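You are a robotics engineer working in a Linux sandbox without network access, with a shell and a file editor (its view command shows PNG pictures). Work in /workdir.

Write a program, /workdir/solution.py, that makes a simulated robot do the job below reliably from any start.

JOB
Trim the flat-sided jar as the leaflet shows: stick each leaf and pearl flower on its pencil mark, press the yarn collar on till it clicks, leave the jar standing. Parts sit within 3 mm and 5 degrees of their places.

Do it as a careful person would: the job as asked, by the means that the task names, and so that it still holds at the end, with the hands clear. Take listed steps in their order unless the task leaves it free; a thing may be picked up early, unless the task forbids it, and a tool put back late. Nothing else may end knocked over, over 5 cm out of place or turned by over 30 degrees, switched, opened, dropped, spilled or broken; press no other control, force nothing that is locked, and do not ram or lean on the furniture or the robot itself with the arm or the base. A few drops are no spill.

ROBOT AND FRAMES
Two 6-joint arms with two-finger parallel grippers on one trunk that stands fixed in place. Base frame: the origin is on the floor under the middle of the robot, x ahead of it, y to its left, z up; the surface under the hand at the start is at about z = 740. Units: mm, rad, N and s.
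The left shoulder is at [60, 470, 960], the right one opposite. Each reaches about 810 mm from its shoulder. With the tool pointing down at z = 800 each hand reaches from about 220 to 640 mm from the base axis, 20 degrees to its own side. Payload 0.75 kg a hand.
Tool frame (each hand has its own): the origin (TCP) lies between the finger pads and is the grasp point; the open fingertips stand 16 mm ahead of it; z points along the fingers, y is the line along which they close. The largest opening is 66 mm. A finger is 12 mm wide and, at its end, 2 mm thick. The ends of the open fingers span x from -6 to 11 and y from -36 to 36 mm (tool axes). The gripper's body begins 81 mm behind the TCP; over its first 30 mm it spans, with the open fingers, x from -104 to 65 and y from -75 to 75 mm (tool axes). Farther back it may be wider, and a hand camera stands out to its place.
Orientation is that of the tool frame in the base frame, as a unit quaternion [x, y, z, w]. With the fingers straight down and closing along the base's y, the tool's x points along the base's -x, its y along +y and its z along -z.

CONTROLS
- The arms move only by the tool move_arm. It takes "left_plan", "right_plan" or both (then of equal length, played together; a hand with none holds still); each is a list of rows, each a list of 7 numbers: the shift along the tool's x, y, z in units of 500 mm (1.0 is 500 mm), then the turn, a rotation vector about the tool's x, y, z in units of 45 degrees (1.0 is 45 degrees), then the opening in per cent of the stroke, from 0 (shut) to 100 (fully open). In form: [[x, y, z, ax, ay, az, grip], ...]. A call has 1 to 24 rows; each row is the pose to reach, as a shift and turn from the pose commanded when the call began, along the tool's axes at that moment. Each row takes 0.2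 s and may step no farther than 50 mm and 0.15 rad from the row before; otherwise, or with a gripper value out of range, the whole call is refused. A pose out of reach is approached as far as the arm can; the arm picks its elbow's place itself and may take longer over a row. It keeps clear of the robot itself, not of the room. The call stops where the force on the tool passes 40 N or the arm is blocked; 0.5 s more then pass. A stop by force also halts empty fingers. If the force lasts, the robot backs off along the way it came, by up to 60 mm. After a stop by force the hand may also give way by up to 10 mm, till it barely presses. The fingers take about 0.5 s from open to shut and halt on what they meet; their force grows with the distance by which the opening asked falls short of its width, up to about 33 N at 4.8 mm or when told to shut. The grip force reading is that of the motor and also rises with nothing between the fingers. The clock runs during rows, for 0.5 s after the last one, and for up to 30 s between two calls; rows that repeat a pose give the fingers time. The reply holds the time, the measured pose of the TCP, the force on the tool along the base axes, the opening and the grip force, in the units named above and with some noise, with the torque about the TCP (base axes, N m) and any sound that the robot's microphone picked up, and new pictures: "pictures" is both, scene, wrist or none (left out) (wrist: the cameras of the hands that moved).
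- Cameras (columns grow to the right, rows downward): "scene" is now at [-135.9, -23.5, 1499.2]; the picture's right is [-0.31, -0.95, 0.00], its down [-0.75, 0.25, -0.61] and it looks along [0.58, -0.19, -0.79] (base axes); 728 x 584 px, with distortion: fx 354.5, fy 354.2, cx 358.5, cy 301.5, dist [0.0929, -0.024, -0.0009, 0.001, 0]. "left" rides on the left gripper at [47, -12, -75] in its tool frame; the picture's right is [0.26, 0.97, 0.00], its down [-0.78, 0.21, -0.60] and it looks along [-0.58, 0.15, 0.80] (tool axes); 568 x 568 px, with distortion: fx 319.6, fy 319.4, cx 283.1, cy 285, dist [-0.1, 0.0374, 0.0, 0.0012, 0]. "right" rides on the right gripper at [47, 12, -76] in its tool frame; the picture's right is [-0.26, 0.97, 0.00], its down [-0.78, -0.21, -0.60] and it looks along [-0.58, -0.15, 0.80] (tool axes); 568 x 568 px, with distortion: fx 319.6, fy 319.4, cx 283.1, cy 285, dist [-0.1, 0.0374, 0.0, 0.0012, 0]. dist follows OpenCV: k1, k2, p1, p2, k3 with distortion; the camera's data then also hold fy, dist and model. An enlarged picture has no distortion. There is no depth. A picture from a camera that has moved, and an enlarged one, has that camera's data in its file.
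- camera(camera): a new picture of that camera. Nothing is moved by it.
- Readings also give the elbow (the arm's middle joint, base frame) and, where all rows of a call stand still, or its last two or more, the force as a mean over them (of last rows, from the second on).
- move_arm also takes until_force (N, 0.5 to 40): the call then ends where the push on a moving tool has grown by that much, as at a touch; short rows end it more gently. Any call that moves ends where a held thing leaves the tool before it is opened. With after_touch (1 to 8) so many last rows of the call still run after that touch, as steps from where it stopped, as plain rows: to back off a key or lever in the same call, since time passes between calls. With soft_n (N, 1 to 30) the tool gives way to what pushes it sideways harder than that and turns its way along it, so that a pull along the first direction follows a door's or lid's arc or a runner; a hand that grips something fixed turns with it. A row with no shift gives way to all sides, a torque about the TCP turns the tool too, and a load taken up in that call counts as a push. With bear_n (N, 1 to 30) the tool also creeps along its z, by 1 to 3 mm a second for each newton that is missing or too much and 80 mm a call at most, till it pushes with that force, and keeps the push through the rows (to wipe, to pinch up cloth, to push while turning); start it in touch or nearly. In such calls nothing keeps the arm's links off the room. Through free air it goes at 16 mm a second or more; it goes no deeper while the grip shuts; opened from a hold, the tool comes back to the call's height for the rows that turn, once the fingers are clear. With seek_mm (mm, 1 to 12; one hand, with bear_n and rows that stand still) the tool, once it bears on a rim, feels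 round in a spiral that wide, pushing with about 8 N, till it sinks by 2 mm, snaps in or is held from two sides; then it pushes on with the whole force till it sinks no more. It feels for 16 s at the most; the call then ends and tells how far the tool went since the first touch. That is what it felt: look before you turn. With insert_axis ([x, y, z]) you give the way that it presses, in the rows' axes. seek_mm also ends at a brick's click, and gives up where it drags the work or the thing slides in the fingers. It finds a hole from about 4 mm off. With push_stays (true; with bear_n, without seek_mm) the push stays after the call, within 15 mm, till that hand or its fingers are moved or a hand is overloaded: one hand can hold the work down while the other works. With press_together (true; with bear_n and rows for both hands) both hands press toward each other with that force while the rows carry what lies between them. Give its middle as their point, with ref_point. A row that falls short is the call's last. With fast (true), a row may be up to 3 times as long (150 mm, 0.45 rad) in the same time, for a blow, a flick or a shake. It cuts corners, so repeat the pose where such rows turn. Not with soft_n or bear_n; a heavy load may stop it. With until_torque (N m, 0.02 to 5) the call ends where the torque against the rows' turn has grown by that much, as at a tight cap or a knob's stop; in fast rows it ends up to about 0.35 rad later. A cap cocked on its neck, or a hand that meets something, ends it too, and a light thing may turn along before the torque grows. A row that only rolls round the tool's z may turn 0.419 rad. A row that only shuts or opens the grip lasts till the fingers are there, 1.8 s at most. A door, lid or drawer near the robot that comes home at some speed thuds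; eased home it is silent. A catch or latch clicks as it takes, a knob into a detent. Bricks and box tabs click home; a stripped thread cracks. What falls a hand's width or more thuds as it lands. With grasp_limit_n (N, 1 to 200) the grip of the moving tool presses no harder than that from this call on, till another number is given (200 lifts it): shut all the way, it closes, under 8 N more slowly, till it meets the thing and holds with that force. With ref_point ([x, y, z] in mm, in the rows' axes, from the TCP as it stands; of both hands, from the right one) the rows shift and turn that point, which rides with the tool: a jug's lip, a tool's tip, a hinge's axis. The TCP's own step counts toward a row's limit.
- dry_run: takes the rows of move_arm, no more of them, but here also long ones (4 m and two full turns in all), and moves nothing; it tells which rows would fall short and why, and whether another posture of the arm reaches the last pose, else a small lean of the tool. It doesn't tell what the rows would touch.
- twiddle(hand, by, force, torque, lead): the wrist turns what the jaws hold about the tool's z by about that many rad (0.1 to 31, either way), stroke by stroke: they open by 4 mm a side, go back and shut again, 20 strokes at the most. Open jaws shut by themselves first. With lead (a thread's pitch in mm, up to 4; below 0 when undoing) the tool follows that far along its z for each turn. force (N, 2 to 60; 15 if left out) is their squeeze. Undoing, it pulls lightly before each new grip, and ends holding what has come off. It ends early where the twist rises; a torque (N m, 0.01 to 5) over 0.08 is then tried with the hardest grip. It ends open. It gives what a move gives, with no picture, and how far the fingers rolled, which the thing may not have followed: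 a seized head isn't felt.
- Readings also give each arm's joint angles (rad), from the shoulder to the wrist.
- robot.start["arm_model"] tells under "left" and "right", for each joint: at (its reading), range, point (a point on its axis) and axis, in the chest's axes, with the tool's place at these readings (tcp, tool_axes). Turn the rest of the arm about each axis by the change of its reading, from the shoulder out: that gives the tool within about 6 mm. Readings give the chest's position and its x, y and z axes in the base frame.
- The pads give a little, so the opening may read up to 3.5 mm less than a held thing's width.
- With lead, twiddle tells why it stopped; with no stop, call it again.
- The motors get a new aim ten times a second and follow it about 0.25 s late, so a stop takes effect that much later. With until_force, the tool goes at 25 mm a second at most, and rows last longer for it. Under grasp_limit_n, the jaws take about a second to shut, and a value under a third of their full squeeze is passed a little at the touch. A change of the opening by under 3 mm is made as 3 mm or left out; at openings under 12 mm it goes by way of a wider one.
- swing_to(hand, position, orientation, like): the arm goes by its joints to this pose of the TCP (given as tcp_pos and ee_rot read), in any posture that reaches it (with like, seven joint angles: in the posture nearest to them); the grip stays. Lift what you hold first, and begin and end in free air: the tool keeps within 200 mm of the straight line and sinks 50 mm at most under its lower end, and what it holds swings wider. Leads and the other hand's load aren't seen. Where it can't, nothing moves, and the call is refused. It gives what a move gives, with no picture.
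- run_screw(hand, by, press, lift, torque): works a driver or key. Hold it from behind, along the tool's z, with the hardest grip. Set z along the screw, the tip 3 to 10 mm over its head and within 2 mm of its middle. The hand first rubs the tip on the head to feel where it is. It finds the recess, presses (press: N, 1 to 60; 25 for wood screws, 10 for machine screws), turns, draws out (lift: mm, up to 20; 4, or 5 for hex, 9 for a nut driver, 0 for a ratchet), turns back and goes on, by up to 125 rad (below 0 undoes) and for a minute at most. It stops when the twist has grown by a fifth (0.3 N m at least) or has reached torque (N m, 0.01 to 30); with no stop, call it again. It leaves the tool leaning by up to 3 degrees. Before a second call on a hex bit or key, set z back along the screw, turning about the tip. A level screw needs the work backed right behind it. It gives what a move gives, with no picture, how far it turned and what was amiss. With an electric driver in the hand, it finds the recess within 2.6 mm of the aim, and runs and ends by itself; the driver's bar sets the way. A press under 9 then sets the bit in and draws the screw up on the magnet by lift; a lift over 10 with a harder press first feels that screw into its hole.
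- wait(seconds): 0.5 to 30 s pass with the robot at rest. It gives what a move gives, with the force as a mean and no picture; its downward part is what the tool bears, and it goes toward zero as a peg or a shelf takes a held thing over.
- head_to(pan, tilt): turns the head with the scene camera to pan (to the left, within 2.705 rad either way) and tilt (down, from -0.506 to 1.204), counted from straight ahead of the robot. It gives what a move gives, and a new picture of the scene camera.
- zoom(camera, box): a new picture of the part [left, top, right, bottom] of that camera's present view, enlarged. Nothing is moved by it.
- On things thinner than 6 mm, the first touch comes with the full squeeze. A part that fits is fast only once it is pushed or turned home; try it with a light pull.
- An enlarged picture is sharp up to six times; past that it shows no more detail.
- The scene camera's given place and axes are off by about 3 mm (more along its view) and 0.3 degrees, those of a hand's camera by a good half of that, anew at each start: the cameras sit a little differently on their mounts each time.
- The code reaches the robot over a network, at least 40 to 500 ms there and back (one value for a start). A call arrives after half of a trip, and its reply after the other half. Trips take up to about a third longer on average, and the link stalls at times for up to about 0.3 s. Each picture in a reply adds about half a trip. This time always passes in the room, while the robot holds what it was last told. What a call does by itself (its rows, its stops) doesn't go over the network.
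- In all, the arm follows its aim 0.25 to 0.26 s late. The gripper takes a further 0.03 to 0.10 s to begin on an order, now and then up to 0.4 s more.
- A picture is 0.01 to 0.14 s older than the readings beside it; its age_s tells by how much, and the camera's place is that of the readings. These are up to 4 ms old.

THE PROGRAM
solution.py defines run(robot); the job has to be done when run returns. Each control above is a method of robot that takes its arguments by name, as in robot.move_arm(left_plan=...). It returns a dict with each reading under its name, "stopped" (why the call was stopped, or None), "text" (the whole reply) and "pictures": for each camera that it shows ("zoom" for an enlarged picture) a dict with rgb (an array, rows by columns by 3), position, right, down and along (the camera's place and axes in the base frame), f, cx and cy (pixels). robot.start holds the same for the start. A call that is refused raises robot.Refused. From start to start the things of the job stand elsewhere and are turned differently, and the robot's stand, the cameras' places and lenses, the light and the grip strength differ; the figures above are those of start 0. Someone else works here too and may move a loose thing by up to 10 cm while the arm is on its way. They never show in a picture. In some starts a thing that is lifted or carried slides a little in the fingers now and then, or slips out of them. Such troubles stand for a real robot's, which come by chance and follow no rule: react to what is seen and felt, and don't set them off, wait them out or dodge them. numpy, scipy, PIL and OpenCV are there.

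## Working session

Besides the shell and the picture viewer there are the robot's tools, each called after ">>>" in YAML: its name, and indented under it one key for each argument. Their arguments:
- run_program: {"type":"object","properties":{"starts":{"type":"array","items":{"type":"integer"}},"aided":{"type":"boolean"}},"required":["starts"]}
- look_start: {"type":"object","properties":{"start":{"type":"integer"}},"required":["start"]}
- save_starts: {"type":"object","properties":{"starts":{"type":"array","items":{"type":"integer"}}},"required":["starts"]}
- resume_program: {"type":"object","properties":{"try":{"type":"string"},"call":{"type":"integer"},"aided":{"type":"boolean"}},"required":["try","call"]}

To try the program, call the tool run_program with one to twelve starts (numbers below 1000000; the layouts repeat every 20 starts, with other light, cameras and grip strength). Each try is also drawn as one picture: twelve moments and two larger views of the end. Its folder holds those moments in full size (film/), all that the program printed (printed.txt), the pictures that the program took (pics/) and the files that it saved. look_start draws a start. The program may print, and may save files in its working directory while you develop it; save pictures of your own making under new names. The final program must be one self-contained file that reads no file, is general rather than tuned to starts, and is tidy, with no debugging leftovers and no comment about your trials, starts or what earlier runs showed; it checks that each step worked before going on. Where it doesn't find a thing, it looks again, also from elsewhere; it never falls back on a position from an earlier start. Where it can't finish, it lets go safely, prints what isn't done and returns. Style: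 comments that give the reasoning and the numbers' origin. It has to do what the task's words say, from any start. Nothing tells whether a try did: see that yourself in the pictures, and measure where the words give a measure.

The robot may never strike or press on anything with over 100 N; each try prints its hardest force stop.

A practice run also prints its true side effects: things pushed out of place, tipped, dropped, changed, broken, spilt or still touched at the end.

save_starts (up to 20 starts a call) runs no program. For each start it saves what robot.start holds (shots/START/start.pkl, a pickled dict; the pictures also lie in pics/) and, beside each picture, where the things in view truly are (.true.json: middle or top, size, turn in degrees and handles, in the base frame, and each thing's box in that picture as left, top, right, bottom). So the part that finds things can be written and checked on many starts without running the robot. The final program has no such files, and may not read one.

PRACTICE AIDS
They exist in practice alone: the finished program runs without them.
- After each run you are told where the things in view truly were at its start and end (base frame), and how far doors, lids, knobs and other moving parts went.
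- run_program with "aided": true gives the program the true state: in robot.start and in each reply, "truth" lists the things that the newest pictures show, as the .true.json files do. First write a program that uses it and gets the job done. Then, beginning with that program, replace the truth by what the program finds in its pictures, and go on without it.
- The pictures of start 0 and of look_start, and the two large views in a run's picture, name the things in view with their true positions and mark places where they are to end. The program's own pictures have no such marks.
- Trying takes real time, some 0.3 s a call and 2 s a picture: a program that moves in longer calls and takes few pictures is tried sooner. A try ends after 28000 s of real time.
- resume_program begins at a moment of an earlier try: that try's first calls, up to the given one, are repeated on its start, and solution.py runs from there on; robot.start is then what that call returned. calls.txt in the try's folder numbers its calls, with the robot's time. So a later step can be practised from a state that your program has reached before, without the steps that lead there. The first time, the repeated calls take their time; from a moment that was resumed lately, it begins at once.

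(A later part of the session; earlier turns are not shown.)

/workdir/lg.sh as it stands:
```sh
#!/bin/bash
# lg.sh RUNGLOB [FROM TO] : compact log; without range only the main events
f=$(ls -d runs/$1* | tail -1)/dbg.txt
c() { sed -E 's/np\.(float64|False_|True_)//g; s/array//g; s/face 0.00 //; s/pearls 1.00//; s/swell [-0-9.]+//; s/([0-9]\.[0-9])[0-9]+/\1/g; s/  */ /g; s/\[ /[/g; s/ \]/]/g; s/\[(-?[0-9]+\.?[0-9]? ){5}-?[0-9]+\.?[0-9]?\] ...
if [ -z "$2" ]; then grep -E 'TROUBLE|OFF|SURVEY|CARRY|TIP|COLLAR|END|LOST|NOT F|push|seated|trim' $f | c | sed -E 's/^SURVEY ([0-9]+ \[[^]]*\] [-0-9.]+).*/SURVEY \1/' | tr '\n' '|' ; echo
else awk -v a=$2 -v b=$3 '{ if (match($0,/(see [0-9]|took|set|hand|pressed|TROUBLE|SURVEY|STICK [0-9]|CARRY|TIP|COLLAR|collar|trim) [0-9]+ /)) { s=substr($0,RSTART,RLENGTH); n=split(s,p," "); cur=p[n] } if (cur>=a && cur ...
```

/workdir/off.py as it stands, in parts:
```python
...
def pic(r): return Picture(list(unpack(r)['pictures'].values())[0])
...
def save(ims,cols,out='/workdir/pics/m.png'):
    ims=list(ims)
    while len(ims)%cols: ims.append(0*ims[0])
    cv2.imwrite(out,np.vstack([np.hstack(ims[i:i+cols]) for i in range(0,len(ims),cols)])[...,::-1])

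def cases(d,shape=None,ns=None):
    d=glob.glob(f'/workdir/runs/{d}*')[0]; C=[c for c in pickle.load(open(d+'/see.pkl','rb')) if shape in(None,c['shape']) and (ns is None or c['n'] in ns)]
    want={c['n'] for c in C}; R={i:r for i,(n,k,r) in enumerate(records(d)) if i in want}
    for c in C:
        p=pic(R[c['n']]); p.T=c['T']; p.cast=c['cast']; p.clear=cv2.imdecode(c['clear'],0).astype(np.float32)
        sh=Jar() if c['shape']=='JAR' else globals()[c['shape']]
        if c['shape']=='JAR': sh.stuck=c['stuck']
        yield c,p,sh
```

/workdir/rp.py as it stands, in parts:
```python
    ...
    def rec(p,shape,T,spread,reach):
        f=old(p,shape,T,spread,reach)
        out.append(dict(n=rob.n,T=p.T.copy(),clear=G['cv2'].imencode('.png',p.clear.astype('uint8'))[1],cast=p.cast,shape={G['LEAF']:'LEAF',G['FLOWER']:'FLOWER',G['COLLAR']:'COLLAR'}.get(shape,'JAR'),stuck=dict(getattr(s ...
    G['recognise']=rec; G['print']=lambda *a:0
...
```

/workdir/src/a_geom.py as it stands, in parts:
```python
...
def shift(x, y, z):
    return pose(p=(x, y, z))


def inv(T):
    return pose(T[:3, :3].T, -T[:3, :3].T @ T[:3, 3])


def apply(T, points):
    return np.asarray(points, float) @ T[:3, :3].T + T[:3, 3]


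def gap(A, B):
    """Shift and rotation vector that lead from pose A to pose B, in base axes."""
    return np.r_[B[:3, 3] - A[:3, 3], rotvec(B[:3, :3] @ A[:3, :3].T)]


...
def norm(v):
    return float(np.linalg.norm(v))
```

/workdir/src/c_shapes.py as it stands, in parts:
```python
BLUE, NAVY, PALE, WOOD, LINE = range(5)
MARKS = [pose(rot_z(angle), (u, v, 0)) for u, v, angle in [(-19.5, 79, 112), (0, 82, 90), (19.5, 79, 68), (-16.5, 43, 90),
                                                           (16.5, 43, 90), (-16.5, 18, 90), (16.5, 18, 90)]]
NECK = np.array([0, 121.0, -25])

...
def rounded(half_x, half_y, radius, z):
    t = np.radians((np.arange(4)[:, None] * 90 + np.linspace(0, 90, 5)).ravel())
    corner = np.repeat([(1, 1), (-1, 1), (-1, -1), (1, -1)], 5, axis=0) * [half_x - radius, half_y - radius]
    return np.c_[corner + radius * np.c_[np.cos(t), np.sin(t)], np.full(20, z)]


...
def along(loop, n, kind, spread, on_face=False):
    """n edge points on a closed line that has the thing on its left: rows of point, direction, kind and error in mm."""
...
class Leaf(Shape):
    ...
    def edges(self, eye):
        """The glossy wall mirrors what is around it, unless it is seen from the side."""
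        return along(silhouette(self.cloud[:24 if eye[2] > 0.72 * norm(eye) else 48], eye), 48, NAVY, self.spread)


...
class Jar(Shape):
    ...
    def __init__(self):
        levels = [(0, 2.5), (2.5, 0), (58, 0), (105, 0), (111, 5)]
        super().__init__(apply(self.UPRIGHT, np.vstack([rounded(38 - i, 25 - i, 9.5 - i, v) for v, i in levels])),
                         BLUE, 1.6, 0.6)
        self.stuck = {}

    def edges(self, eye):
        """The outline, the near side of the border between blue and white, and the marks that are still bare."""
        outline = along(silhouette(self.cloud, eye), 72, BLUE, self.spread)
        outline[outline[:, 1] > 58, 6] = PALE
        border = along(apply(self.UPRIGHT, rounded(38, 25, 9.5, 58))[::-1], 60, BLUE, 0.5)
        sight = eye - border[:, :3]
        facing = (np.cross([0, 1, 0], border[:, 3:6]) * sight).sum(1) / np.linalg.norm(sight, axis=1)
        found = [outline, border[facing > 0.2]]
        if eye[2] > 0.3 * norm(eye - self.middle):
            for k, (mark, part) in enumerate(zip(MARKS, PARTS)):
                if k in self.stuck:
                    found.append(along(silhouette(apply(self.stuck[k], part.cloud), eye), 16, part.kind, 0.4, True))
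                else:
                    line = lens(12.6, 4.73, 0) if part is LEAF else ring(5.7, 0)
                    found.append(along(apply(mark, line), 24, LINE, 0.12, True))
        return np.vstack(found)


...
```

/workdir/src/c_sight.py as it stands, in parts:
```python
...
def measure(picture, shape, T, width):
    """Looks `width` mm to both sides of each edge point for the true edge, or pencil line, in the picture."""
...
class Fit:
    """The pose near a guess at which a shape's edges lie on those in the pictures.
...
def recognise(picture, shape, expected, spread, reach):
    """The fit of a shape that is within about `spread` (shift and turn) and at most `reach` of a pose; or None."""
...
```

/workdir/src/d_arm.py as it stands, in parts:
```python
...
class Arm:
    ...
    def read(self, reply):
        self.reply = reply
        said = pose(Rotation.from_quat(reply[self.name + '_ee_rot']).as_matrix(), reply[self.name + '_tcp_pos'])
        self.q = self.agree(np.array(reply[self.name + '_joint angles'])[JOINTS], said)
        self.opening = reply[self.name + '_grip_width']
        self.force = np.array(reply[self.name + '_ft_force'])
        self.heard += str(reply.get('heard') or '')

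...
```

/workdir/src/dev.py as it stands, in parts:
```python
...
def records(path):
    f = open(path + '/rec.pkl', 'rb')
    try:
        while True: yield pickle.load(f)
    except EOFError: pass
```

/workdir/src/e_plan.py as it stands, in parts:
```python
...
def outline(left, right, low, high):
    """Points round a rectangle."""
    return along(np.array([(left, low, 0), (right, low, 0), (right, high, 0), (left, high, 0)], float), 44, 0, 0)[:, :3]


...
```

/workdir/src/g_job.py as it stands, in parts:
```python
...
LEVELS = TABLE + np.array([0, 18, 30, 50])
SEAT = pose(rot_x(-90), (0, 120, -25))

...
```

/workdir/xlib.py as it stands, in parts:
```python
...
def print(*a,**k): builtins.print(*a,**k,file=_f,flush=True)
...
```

View /workdir/pics/m.png

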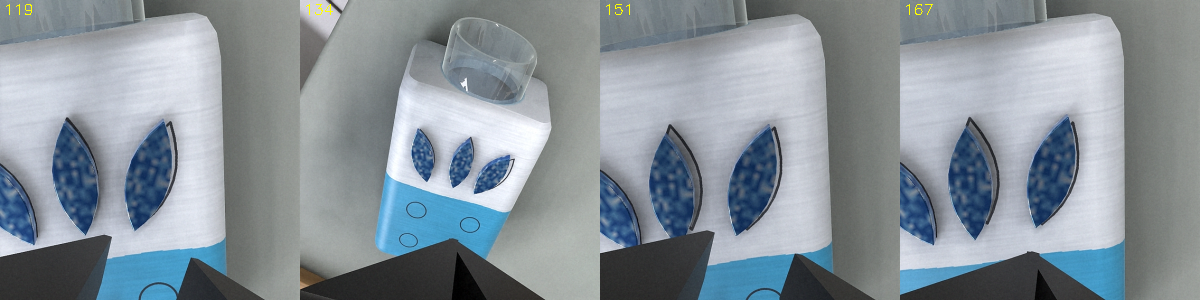

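```bash
cd /workdir && W=150 ./lg.sh 023_start23 209 330 | grep -E 'loose|SURVEY|TROUBLE' | cut -c1-120 | awk 'NR<26'; python3 - <<'E'
from off import *
print([(i,n,k.get('box')) for i,(n,k,r) in enumerate(records('runs/023_start23')) if n in('zoom','camera') and k['camera']=='scene' and 205<i<275])
E
```

```text
TROUBLE 209 the jar is not where it was
 loose? 0 [514.8 277.6 760.5] 0.6 1.0 1.0
 loose? 2 [519.3 -360.0 766.] 0.5 0.9 0.0
 loose? 2 [684.8 -218.4 740.] 0.4 0.8 0.0
 loose? 2 [682.3 -253.1 740.] 0.4 0.7 0.0
 loose? 2 [679.2 -266.6 740.] 0.3 0.7 0.0
 loose? 2 [679.9 -260.0 740.] 0.3 0.7 0.0
SURVEY 223 [395.9 -70.3 790.] 39.3 True [(0, [515.0, 278.0, 761.0]), (2, [519.0, -360.0, 766.0]), (2, [680.0, -260.0, 74
TROUBLE 263 a part is not where it was
 loose? 0 [514.8 277.6 760.5] 0.6 1.0 1.0
 loose? 2 [684.6 -218.4 740.] 0.4 0.7 0.0
 loose? 2 [682.3 -253.1 740.] 0.4 0.7 0.0
 loose? 2 [679.2 -266.6 740.] 0.3 0.7 0.0
 loose? 2 [679.9 -260.0 740.] 0.3 0.7 0.0
SURVEY 270 [394.1 -71.0 790.] 39.0 True [(0, [515.0, 278.0, 761.0]), (2, [680.0, -260.0, 740.0])]
TROUBLE 277 a part is not where it was
 loose? 0 [514.9 277.6 760.5] 0.6 1.0 1.0
 loose? 2 [686.1 -218.8 740.] 0.4 0.8 0.0
 loose? 2 [682.7 -253.1 740.] 0.4 0.7 0.0
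 loose? 2 [679.7 -266.6 740.] 0.3 0.7 0.0
 loose? 2 [680.3 -260.0 740.] 0.3 0.7 0.0
 loose? 2 [372.1 -3.6 790.] 0.3 0.8 0.0
 loose? 2 [322.6 -142.3 740.] 0.3 0.7 0.0
 loose? 2 [624.8 -712.7 740.] 0.3 0.5 0.0
SURVEY 287 [394.2 -71.0 790.] 39.0 True [(0, [515.0, 278.0, 761.0])]
[(220, 'camera', None), (221, 'zoom', [309, 263, 430, 360]), (222, 'zoom', [188, 222, 338, 342]), (223, 'zoom', [418, 215, 561, 330]), (267, 'camera', None), (268, 'zoom', [309, 263, 430, 360]), (269, 'zoom', [188, 222, 338, 342]), (270, 'zoom', [418, 215, 561, 330])]
```

```bash
cd /workdir && python3 - <<'E'
from off import *
R={i:r for i,(n,k,r) in enumerate(records('runs/023_start23')) if 276<i<290 and n in('zoom','camera')}
print(list(R))
ks=list(R)
ims=[cv2.resize(pic(R[i]).rgb,(600,480),interpolation=cv2.INTER_AREA) for i in (ks[1],ks[-3],ks[-4],ks[-1])]
save(ims,2)
E
```

```text
[277, 281, 282, 283, 284, 285, 286, 287, 288, 289]
```

View /workdir/pics/m.png

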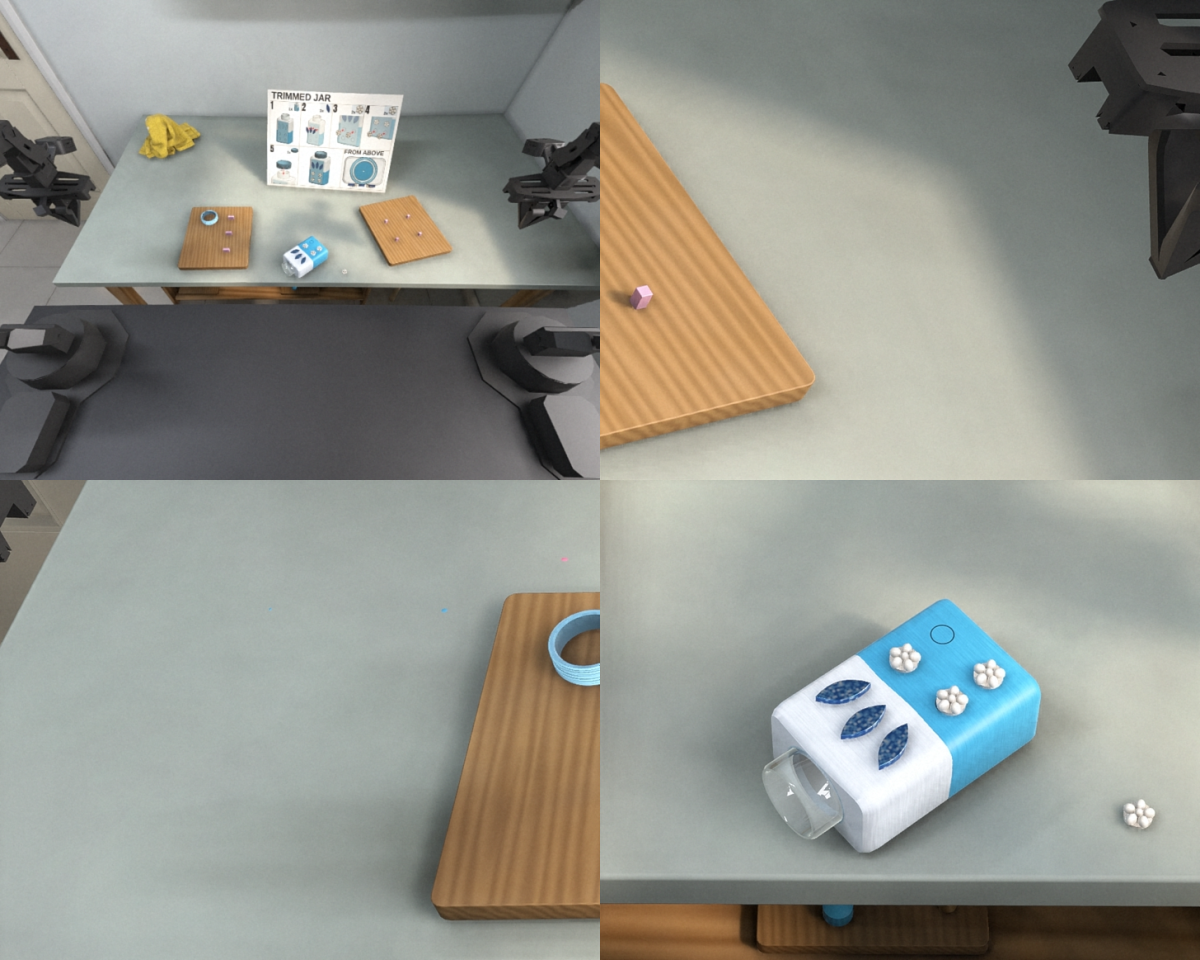

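```bash
cd /workdir && grep -h 'loose? 2' runs/023*/dbg.txt runs/019*/dbg.txt | sed -E 's/ +/ /g' | awk '{print $0}' | python3 -c "
import sys,re
T=[];F=[]
for l in sys.stdin:
    v=[float(x) for x in re.findall(r'-?\d+\.?\d*',l)][1:]
    (T if 760<v[2]<770 else F).append(v)
print('on boards',sorted({tuple(v[3:]) for v in T})[:12],len(T))
print('else',sorted({(round(v[0]),round(v[1]),round(v[2]),*v[3:]) for v in F}))
"
```

```text
on boards [(0.52, 0.98, 0.07), (0.53, 0.96, 0.07), (0.53, 0.98, 0.06), (0.53, 1.0, 0.09), (0.53, 1.0, 0.1), (0.54, 1.0, 0.08), (0.54, 1.0, 0.09), (0.55, 1.0, 0.08), (0.55, 1.0, 0.09), (0.56, 0.96, 0.07), (0.56, 1.0, 0.09), (0.57, 0.96, 0.07)] 32
else [(318, -47, 790, 0.31, 0.45, 0.0), (323, -142, 740, 0.3, 0.77, 0.06), (323, -142, 740, 0.31, 0.77, 0.06), (326, -69, 790, 0.72, 1.0, 0.09), (327, -37, 790, 0.33, 0.45, 0.0), (340, -26, 790, 0.39, 0.68, 0.0), (372, -4, 790, 0.33, 0.83, 0.0), (372, -4, 790, 0.34, 0.83, 0.0), (373, -7, 790, 0.33, 0.63, 0.0), (393, -51, 790, 0.67, 1.0, 0.09), (624, -714, 740, 0.33, 0.56, 0.0), (624, -713, 740, 0.33, 0.58, 0.0), (625, -713, 740, 0.35, 0.58, 0.0), (679, -267, 740, 0.38, 0.77, 0.01), (680, -267, 740, 0.37, 0.75, 0.01), (680, -267, 740, 0.37, 0.77, 0.01), (680, -260, 740, 0.35, 0.75, 0.04), (680, -260, 740, 0.35, 0.77, 0.03), (680, -260, 740, 0.36, 0.77, 0.04), (682, -253, 740, 0.42, 0.79, 0.06), (682, -253, 740, 0.42, 0.79, 0.07), (683, -253, 740, 0.41, 0.77, 0.06), (683, -253, 740, 0.42, 0.79, 0.06), (685, -219, 740, 0.42, 0.81, 0.03), (685, -218, 740, 0.42, 0.79, 0.03), (685, -218, 740, 0.42, 0.81, 0.03), (686, -219, 740, 0.43, 0.83, 0.04), (686, -219, 740, 0.43, 0.85, 0.04), (698, -225, 740, 0.39, 0.77, 0.06), (700, -218, 740, 0.45, 0.83, 0.09), (702, -183, 740, 0.48, 0.83, 0.03)]
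```

```bash
cd /workdir && python3 - <<'E'
import re
s=open('src/c_shapes.py').read()
old=s[s.index("        border = along(apply(self.UPRIGHT, rounded(38, 25, 9.5, 58))"):s.index("        if eye[2] > 0.3 * norm(eye - self.middle):")]
new='''        found, borders = [outline], [rounded(38, 25, 9.5, 58)[::-1]]
        if eye[1] < 0:
            found, borders = [outline[outline[:, 1] > 2.4]], borders + [rounded(38, 25, 9.5, 0)]
        for loop in borders:
            border = along(apply(self.UPRIGHT, loop), 60, BLUE, 0.5)
            sight = eye - border[:, :3]
            outward = np.cross([0, 1, 0], border[:, 3:6]) * (1 if border[0, 1] > 1 else -1)
            found.append(border[(outward * sight).sum(1) > 0.2 * np.linalg.norm(sight, axis=1)])
'''
s=s.replace(old,new).replace("eye[2] > 0.72 * norm(eye)","eye[2] > 0.85 * norm(eye)").replace("eye), 16, part.kind, 0.4, True))","eye), 24, part.kind, 0.4, True))")
open('src/c_shapes.py','w').write(s)
E
cat > t.py <<'E'
from off import *
for run,ns in [('023_start22',(231,253)),('023_start23',(197,209,235)),('023_start21',(222,241)),('023_start24',(213,244))]:
    for c,p,sh in cases(run,'JAR',ns):
        class J2(Jar):
            def edges(s,eye):
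                e=Jar.edges(s,eye); return e[(e[:,1]>2.4)]
        j=J2(); j.stuck=sh.stuck
        f=Fit([p],j,c['expected'],[3,3,1,.01,.01,.1])
        P,N,K,S,F,O,fo,V=measure(p,sh,f.T,2.4); Q=apply(inv(f.T),P); m=(Q[:,1]<1)&fo
        print(run[-2:],c['n'],apply(inv(f.T),p.T[:3,3]).round(),'%.2f %.2f'%(f.share,f.face),gap(c['expected']@shift(*sh.middle),f.T@shift(*sh.middle))[:3].round(1),'foot',O[m].round(1))
E
python3 t.py
```

```text
22 231 [ -5.  52. 133.] 0.70 0.99 [ 0.  -0.1  0.3] foot [0.5 0.6 0.6 0.6 0.6 0.6 0.6 0.6 0.6]
22 253 [  1. -13. 134.] 0.40 0.97 [ 0.5 -0.8  0.5] foot [ 1.4  1.4  1.3  1.3  1.3  1.3  1.2  1.2  1.1  1.1  1.1  1.1  1.   1.   1.   1.1 -0.1]
23 197 [-29. -15. 135.] 0.85 1.00 [-0.5 -0.6 -0. ] foot [2.  1.4 1.3 1.3 1.3 1.3 1.3 1.2 1.3 1.2 1.2 1.2 1.2 1.2 1.2 1.2]
23 209 [-31. -17. 129.] 0.80 1.00 [-0.6 -0.5 -0.1] foot [0.6 1.4 1.3 1.3 1.3 1.3 1.3 1.3 1.3 1.3 1.3 1.3 1.3 1.3 1.2]
23 235 [-30. -13. 135.] 0.90 1.00 [ 0.2  0.2 -0.1] foot [1.3 1.3 1.2 1.2 1.2 1.2 1.2 1.2 1.2 1.1 1.2 1.2 1.2 1.2 1.2 1.1]
21 222 [-31. -15. 133.] 0.90 1.00 [-0.3 -0.1  0.1] foot [0.6 1.4 1.4 1.3 1.3 1.3 1.3 1.3 1.3 1.2 1.3 1.2 1.2 1.2 1.2]
21 241 [  1. -15. 131.] 0.35 1.00 [-0.2 -0.3  0.7] foot [1.1 1.2 1.1 1.1 1.1 1.1 1.1 1.1 1.1 1.1 1.1 1.1 1.1 1.1 1.2 1.3]
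24 213 [-33. -13. 132.] 0.95 1.00 [-0.3 -0.5  0.2] foot [2.2 1.3 1.1 1.1 1.1 1.1 1.1 1.1 1.1 1.1 1.1 1.1 1.1 1.1 1.1 1.2]
24 244 [ -0. -14. 130.] 0.40 1.00 [ 0.1 -0.6  0.7] foot [0.9 0.9 0.9 0.9 0.9 1.  1.  0.9 0.9 1.  1.  1.  1.  1.  1.1 1.2]
```

```bash
cd /workdir && cat > t.py <<'E'
from off import *
class J2(Jar):
    def edges(s,eye):
        e=Jar.edges(s,eye); return e[e[:,6]==LINE]
for run in ['023_start22','023_start23']:
    for c,p,sh in cases(run,'JAR'):
        if sh.stuck or c['found'] is None or apply(inv(c['found']),p.T[:3,3])[2]<60: continue
        p.T=inv(c['found'])@p.T
        f=Fit([p],J2(),np.eye(4),[3,3,2,.003,.003,.1],(2,1.5,1,.7,.7))
        P,N,K,S,F,O,fo,V=measure(p,sh,f.T,2.4); Q=apply(inv(f.T),P); n=N@f.T[:3,:3]
        g=lambda m:'%5.1f'%np.median(O[m&fo]) if (m&fo).sum()>2 else '   - '
        marks=[]
        for M in MARKS:
            m=F&fo&(np.linalg.norm(Q-M[:3,3],axis=1)<13)&(np.argmin([np.linalg.norm(Q-A[:3,3],axis=1) for A in MARKS],0)==[A is M for A in MARKS].index(True))
            marks.append(np.linalg.lstsq(np.c_[n[m,:2],np.ones(m.sum())],O[m],rcond=None)[0][1] if m.sum()>14 else np.nan)
        print(run[-2:],c['n'],apply(inv(f.T),p.T[:3,3]).round(),f.T[:3,3].round(1),'foot',g(~F&(Q[:,1]<2.6)&(Q[:,2]>-10)),'border',g(~F&(abs(Q[:,1]-58)<.01)&(Q[:,2]>-1)),'top',g(~F&(Q[:,1]>106)&(Q[:,2]>-12)),g(~F&(Q[:,1]>106)&(Q[:,2]<-35)),'sides',g(~F&(Q[:,0]<-33)&(abs(Q[:,1]-55)<45)),g(~F&(Q[:,0]>33)&(abs(Q[:,1]-55)<45)),np.round(marks,1))
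E
python3 t.py
```

```text
22 18 [-14. 205. 187.] [-0.  0.  0.] foot   0.1 border   0.1 top    -    0.9 sides   0.1  -0.1 [-0.  -0.1 -0.   0.   0.   0.   0. ]
22 20 [ 78. 216. 155.] [-0.  -0.1 -0.1] foot  -0.2 border   0.2 top    -    0.5 sides  -0.1   0.1 [-0.5 -0.1 -0.   0.   0.  -0.  -0. ]
22 22 [ 76. 250.  98.] [-0.1 -0.2 -0.1] foot  -0.5 border   0.1 top    -    1.0 sides  -0.2   0.2 [ 0.  -0.1 -0.   0.   0.  -0.  -0. ]
22 24 [-15. 200. 178.] [ 0. -0. -0.] foot   0.1 border   0.2 top    -    0.4 sides   0.0  -0.1 [-0.  -0.1 -0.   0.   0.  -0.  -0. ]
22 38 [-17. 200. 183.] [ 0. -0. -0.] foot   0.1 border   0.2 top    -    0.4 sides   0.1  -0.3 [-0.  -0.1 -0.   0.   0.  -0.   0. ]
22 41 [-42. 126. 101.] [-0.1  0.  -0. ] foot    -  border   0.2 top    -   -0.0 sides   0.7   0.2 [ 0. -0.  0. nan nan nan nan]
22 53 [ 19. 201. 188.] [0. 0. 0.] foot   0.5 border   0.1 top    -    0.2 sides   0.1  -0.3 [-0.  -0.1 -0.   0.   0.   0.  -0. ]
22 55 [-29. 171. 154.] [ 0. -0. -0.] foot   0.4 border   0.2 top    -    0.1 sides  -0.0  -0.3 [-0.  -0.1 -0.   0.   0.   0.   0. ]
22 57 [ 61. 174. 146.] [ 0.  0. -0.] foot   0.4 border   0.2 top    -   -0.2 sides   0.3  -0.0 [-0.  -0.1 -0.   0.   0.   0.  -0. ]
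22 59 [  0. 134. 143.] [ 0.  0. -0.] foot   0.5 border   0.2 top   0.6  -0.5 sides   0.1  -0.1 [-0.  -0.1 -0.   0.   0.   0.  -0. ]
22 70 [-44. 108. 130.] [-0.   0.   0.1] foot    -  border   0.4 top  -0.2    -  sides  -0.1   0.2 [ 0. -0. -0. nan nan nan nan]
22 75 [-42. 107. 132.] [-0.1  0.   0.2] foot    -  border   0.1 top  -0.5    -  sides  -0.2    -  [nan -0. -0. nan nan nan nan]
22 82 [-43. 107. 135.] [-0.   0.   0.1] foot    -  border   0.1 top  -0.5    -  sides  -0.1    -  [nan -0. -0. nan nan nan nan]
23 18 [ -8. 201. 185.] [ 0. -0. -0.] foot   0.1 border   0.1 top    -    0.4 sides  -0.1   0.0 [-0.  -0.1 -0.   0.   0.  -0.   0. ]
23 20 [ 80. 218. 154.] [-0.  -0.1 -0.1] foot  -0.3 border   0.2 top    -   -0.0 sides  -0.1   0.2 [-0.5 -0.1 -0.   0.   0.  -0.   0. ]
23 22 [ 76. 254.  96.] [-0.1 -0.3 -0.1] foot  -0.5 border   0.1 top    -    1.1 sides  -0.1   0.2 [ 0.  -0.1 -0.   0.   0.  -0.   0. ]
23 24 [-12. 201. 180.] [ 0. -0. -0.] foot   0.0 border   0.2 top    -    0.5 sides  -0.1   0.0 [-0.  -0.1 -0.   0.   0.  -0.  -0. ]
23 38 [-14. 199. 184.] [ 0. -0. -0.] foot   0.1 border   0.1 top    -    0.3 sides   0.1  -0.3 [-0.  -0.1 -0.   0.   0.   0.   0. ]
23 41 [-42. 124. 105.] [-0. -0. -0.] foot    -  border   0.4 top    -   -0.0 sides   0.2   0.3 [ 0. -0.  0. nan nan nan nan]
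23 53 [  7. 197. 185.] [0. 0. 0.] foot   0.5 border   0.2 top    -    0.0 sides   0.2  -0.2 [-0.  -0.1 -0.   0.   0.   0.  -0. ]
23 55 [-41. 171. 156.] [ 0. -0. -0.] foot   0.5 border   0.2 top    -    0.1 sides   0.0  -0.2 [-0.  -0.1 -0.   0.   0.   0.  -0. ]
23 57 [ 53. 178. 146.] [ 0. -0. -0.] foot   0.4 border   0.2 top    -   -0.0 sides   0.2  -0.0 [-0.  -0.1 -0.   0.   0.   0.  -0. ]
23 59 [ -6. 134. 142.] [ 0.  0. -0.] foot   0.5 border   0.2 top   0.5  -0.5 sides   0.2  -0.2 [-0.  -0.1 -0.   0.   0.   0.   0. ]
23 70 [-46. 110. 131.] [0. 0. 0.] foot    -  border   0.3 top  -0.3    -  sides   0.1   0.1 [-0. -0.  0. nan nan nan nan]
23 74 [-44. 108. 131.] [0. 0. 0.] foot    -  border   0.0 top  -0.6    -  sides   0.1    -  [nan -0.  0. nan nan nan nan]
23 80 [-44. 108. 134.] [-0.   0.   0.1] foot    -  border   0.1 top  -0.6    -  sides   0.1    -  [nan -0. -0. nan nan nan nan]
```

```bash
cd /workdir && python3 - <<'E'
s=open('src/c_shapes.py').read()
s=s.replace("[(-19.5, 79, 112), (0, 82, 90), (19.5, 79, 68), (-16.5, 43, 90),","[(-19.5, 80, 112), (0, 83, 90), (19.5, 80, 68), (-16.5, 44, 90),").replace("(16.5, 43, 90), (-16.5, 18, 90), (16.5, 18, 90)","(16.5, 44, 90), (-16.5, 19, 90), (16.5, 19, 90)")
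s=s.replace("[0, 121.0, -25]","[0, 122.0, -25]").replace("[(0, 2.5), (2.5, 0), (58, 0), (105, 0), (111, 5)]","[(0, 3), (3, 0), (59, 0), (106, 0), (112, 5)]").replace("outline[:, 1] > 58, 6","outline[:, 1] > 59, 6").replace("9.5, 58)","9.5, 59.1)").replace("> 2.4]], borders + [rounded(38, 25, 9.5, 0)]","> 2]], borders + [rounded(35, 22, 6.5, 0)]")
open('src/c_shapes.py','w').write(s)
s=open('src/e_plan.py').read(); s=s.replace("114.5 +","115.5 +"); open('src/e_plan.py','w').write(s)
s=open('src/g_job.py').read(); s=s.replace("(0, 120, -25)","(0, 121, -25)"); open('src/g_job.py','w').write(s)
s=open('off.py').read(); s=s.replace("        if c['shape']=='JAR': sh.stuck=c['stuck']","""        if c['shape']=='JAR':
            sh.stuck=c['stuck']
            if '/023_' in d:
                sh.stuck={k:shift(0,1,0)@T for k,T in sh.stuck.items()}
                for key in('expected','found'): c[key]=None if c[key] is None else c[key]@shift(0,-1,0)"""); open('off.py','w').write(s)
E
cat > t.py <<'E'
from off import *
S=[]
for run in ['023_start21','023_start22','023_start23','023_start24']:
    for c,p,sh in cases(run,'JAR'):
        f=recognise(p,sh,c['expected'],c['spread'],c['reach'])
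        d=f and c['found'] is not None and gap(c['found']@shift(*sh.middle),f.T@shift(*sh.middle))[:3]
        if f is None or c['found'] is None or norm(d)>1 or f.share<.7 or (f.face_shown and f.face<.8): print(run[-2:],c['n'],f and ('%.2f %.2f'%(f.share,f.face),f.face_shown,np.round(d,1),gap(c['expected'],f.T)[:3].round(1)))
E
python3 t.py
```

```text
21 151 ('0.91 0.61', np.True_, array([-0.1,  0.9,  0.6]), array([ 0.9, -0.2,  0.3]))
21 167 ('0.88 0.69', np.True_, array([ 0.1,  0.1, -0.5]), array([ 2.2, -0.9,  0.1]))
21 264 ('0.71 0.77', np.True_, array([-0. , -0. , -0.2]), array([-2. , -1.8, -1. ]))
21 274 ('0.95 0.83', np.True_, array([ 0.4,  0.6, -1. ]), array([ 2.6, -0.2,  0.2]))
21 277 ('0.69 0.78', np.True_, array([-0.1,  0.1, -0.2]), array([ 1. ,  2.1, -0.8]))
21 287 ('0.73 0.67', np.True_, array([ 0.2, -0.9,  0.4]), array([-1.6,  2.5,  3.3]))
21 289 None
21 295 ('0.74 0.65', np.True_, array([ 0.2, -1.1,  0.5]), array([ 2.7, -1.6,  3. ]))
21 297 None
21 303 ('0.74 0.66', np.True_, array([ 0.2, -0.9,  0.4]), array([ 2.4, -1.4,  2.6]))
21 305 None
21 311 ('0.72 0.65', np.True_, array([ 0.1, -0.7,  0.4]), array([ 2.4, -1.4,  2.7]))
21 313 NoneTraceback (most recent call last):
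  File "/workdir/t.py", line 7, in <module>
    if f is None or c['found'] is None or norm(d)>1 or f.share<.7 or (f.face_shown and f.face<.8): print(run[-2:],c['n'],f and ('%.2f %.2f'%(f.share,f.face),f.face_shown,np.round(d,1),gap(c['expected'],f.T)[:3].round(1)))
                                                                                                                                                                          ~~~~~~~~^^^^^
    return _wrapfunc(a, 'round', decimals=decimals, out=out)
    return _wrapit(obj, method, *args, **kwds)
    result = getattr(arr, method)(*args, **kwds)
numpy._core._exceptions._UFuncOutputCastingError: Cannot cast ufunc 'multiply' output from dtype('float64') to dtype('bool') with casting rule 'same_kind'
```

```bash
cd /workdir && sed -i "s/np.round(d,1)/np.round(d+0.,1)/; s/for run in \['023_start21',/for run in [/" t.py && python3 t.py
```

```text
22 257 ('1.00 0.98', np.True_, np.float64(0.0), array([-0.3, -1. ,  0.7]))
22 266 ('0.93 0.79', np.True_, array([ 0.6,  0.9, -1.2]), array([14.4,  4.5, -0.2]))
22 286 ('1.00 1.00', np.True_, array([ 1.8, -2.4,  1.3]), array([0.2, 0.5, 0.7]))
23 209 ('1.00 1.00', np.True_, np.float64(0.0), array([-0.8, -0.7, -0.2]))
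```

```bash
cd /workdir && for r in 21 22 23 24; do grep -E 'neck |down |carried|TIP|CARRY' runs/023_start$r/dbg.txt | sed -E 's/ +/ /g; s/([0-9]\.[0-9])[0-9]+/\1/g; s/\[ /[/g; s/ \]/]/g' | cut -c1-70 | tr '\n' '|'; echo; done
```

```text
CARRY 22 right [360.5 -114.6 861.] 115.9| neck [-1.4 -0.0 -4.0]| neck [-0.8 0.3 -0.4]| carried [-0.4 0.8 -1.7 0.1 0.2 0.1]| down [-0.7 -0.0 0.8 -0.0 0.0 0.1] [1. 0.4 8.5]|TIP 37 True right| neck [-1.5 -0.5 -1.6]| neck [-0.3 -0.1 -1.1]| down [-1.9 -1.0 -1.3 -0.2 0.3 -0.2] [-3.9 -8.9 3.5]|TIP 261 False right| neck [-1.0 -2.4 -6.7]| neck [-2.7 -2.4 -7.7]| neck [-1.7 -1.3 -4.5]|TIP 272 False right| neck [-1.3 -2.3 -6.9]| neck [-1. -1.5 -2.9]| neck [-0.4 -0.7 -2.6]| down [-1.1 1.9 2.7 0.1 0.3 -0.0] [-3.7 -0.3 5.2]|
CARRY 22 right [426.0 -81.1 861.] 130.0| neck [0.6 -2.0 -1.5]| neck [-1.6 -0.0 -1.8]| neck [-0.3 -1.4 -2.3]| carried [0.5 0.3 0.4 -0.2 -0.0 0.3]| down [0.8 0.7 0.6 -0.1 0.2 -0.1] [0.5 -1.4 11.9]|TIP 38 True right| neck [-2.4 0.4 -2.1]| neck [0.4 -1.5 -1.6]| neck [-0.1 0.5 -0.5]| down [-2.3 -1.2 -3. -0.1 0.3 -0.3] [-2.8 -8.9 -0.1]|TIP 286 False right| neck [0.1 -3.4 -2.6]| neck [-2.1 -2.5 -3.0]| neck [0.0 -3. -2.5]| down [4.1 -4.5 3.1 0.0 0.3 -0.7] [-4.7 -2.4 4.7]|CARRY 299 right [362. -2. 0.] 0| neck [-0.6 1.2 -3.2]| neck [0.1 -0.9 -1.8]| neck [1.1 -0.3 -1.6]| carried [-1.5 1.2 1.8 0.1 0.0 0.2]| down [0.7 -1.3 -1.0 -0.0 -0.1 -0.1] [1.2 1.6 5.5]| on neck [0.7 1.1 -0.1] [0.8 -1.8 2.4] |
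CARRY 22 right [426.0 -81.1 861.] 130.4| neck [0.2 0.7 -3.2]| neck [0.3 0.1 -4.2]| neck [0.2 0.0 -4.3]| carried [-1.0 0.7 1.2 -0.0 -0.0 -0.0]| down [-1.9 -0.2 0.6 -0.1 0.1 -0.0] [-0.2 -0.7 11.9]|TIP 38 True right| neck [-2.3 0.8 -2.1]| neck [-0.6 -0.3 -1.9]| neck [-0.0 -0.2 -1.2]| down [-2.3 -0.0 -1.1 -0.1 -0.0 -0.1] [-3.3 -6.4 2.]|
CARRY 22 right [432.0 -81.1 861.] 130.3| neck [0.2 -0.4 -2.0]| neck [-0.7 0.3 -3.9]| neck [0.4 -2.1 -2.6]| carried [0.1 0.4 1.9 -0. -0. 0.2]| down [-0.6 -0.2 0.6 -0.0 0.1 -0.0] [1.3 -2.4 13.7]|TIP 38 True right| neck [-1.9 1.0 -2.9]| neck [0.4 -1.3 -2.1]| neck [-1.1 -0.1 -0.4]| down [-2.0 -1.0 -2.2 -0.0 0.3 -0.4] [-1.2 -2.5 -1.1]|TIP 256 False right| neck [0.0 -1.9 -2.4]| neck [-3.2 0.9 -1.3]| neck [0.9 -0.2 0.0]| down [2.8 -2.8 3.8 0.3 -0.3 -0.4] [-4.5 -2.8 5.2]|CARRY 269 right [362. -2. 0.] 0| neck [-0.3 -1.5 -2.1]| neck [-0.3 -1.8 -4.4]| neck [-1.5 -0.9 -4.0]| carried [-3.4 1.6 1.4 0.0 0.0 0.6]| down [2.2 -2.1 2.2 0.1 -0.1 -0.0] [-0.1 0.4 12.8]| on neck [1.1 0.5 0.4] [1.5 -0.2 5.2] |
```

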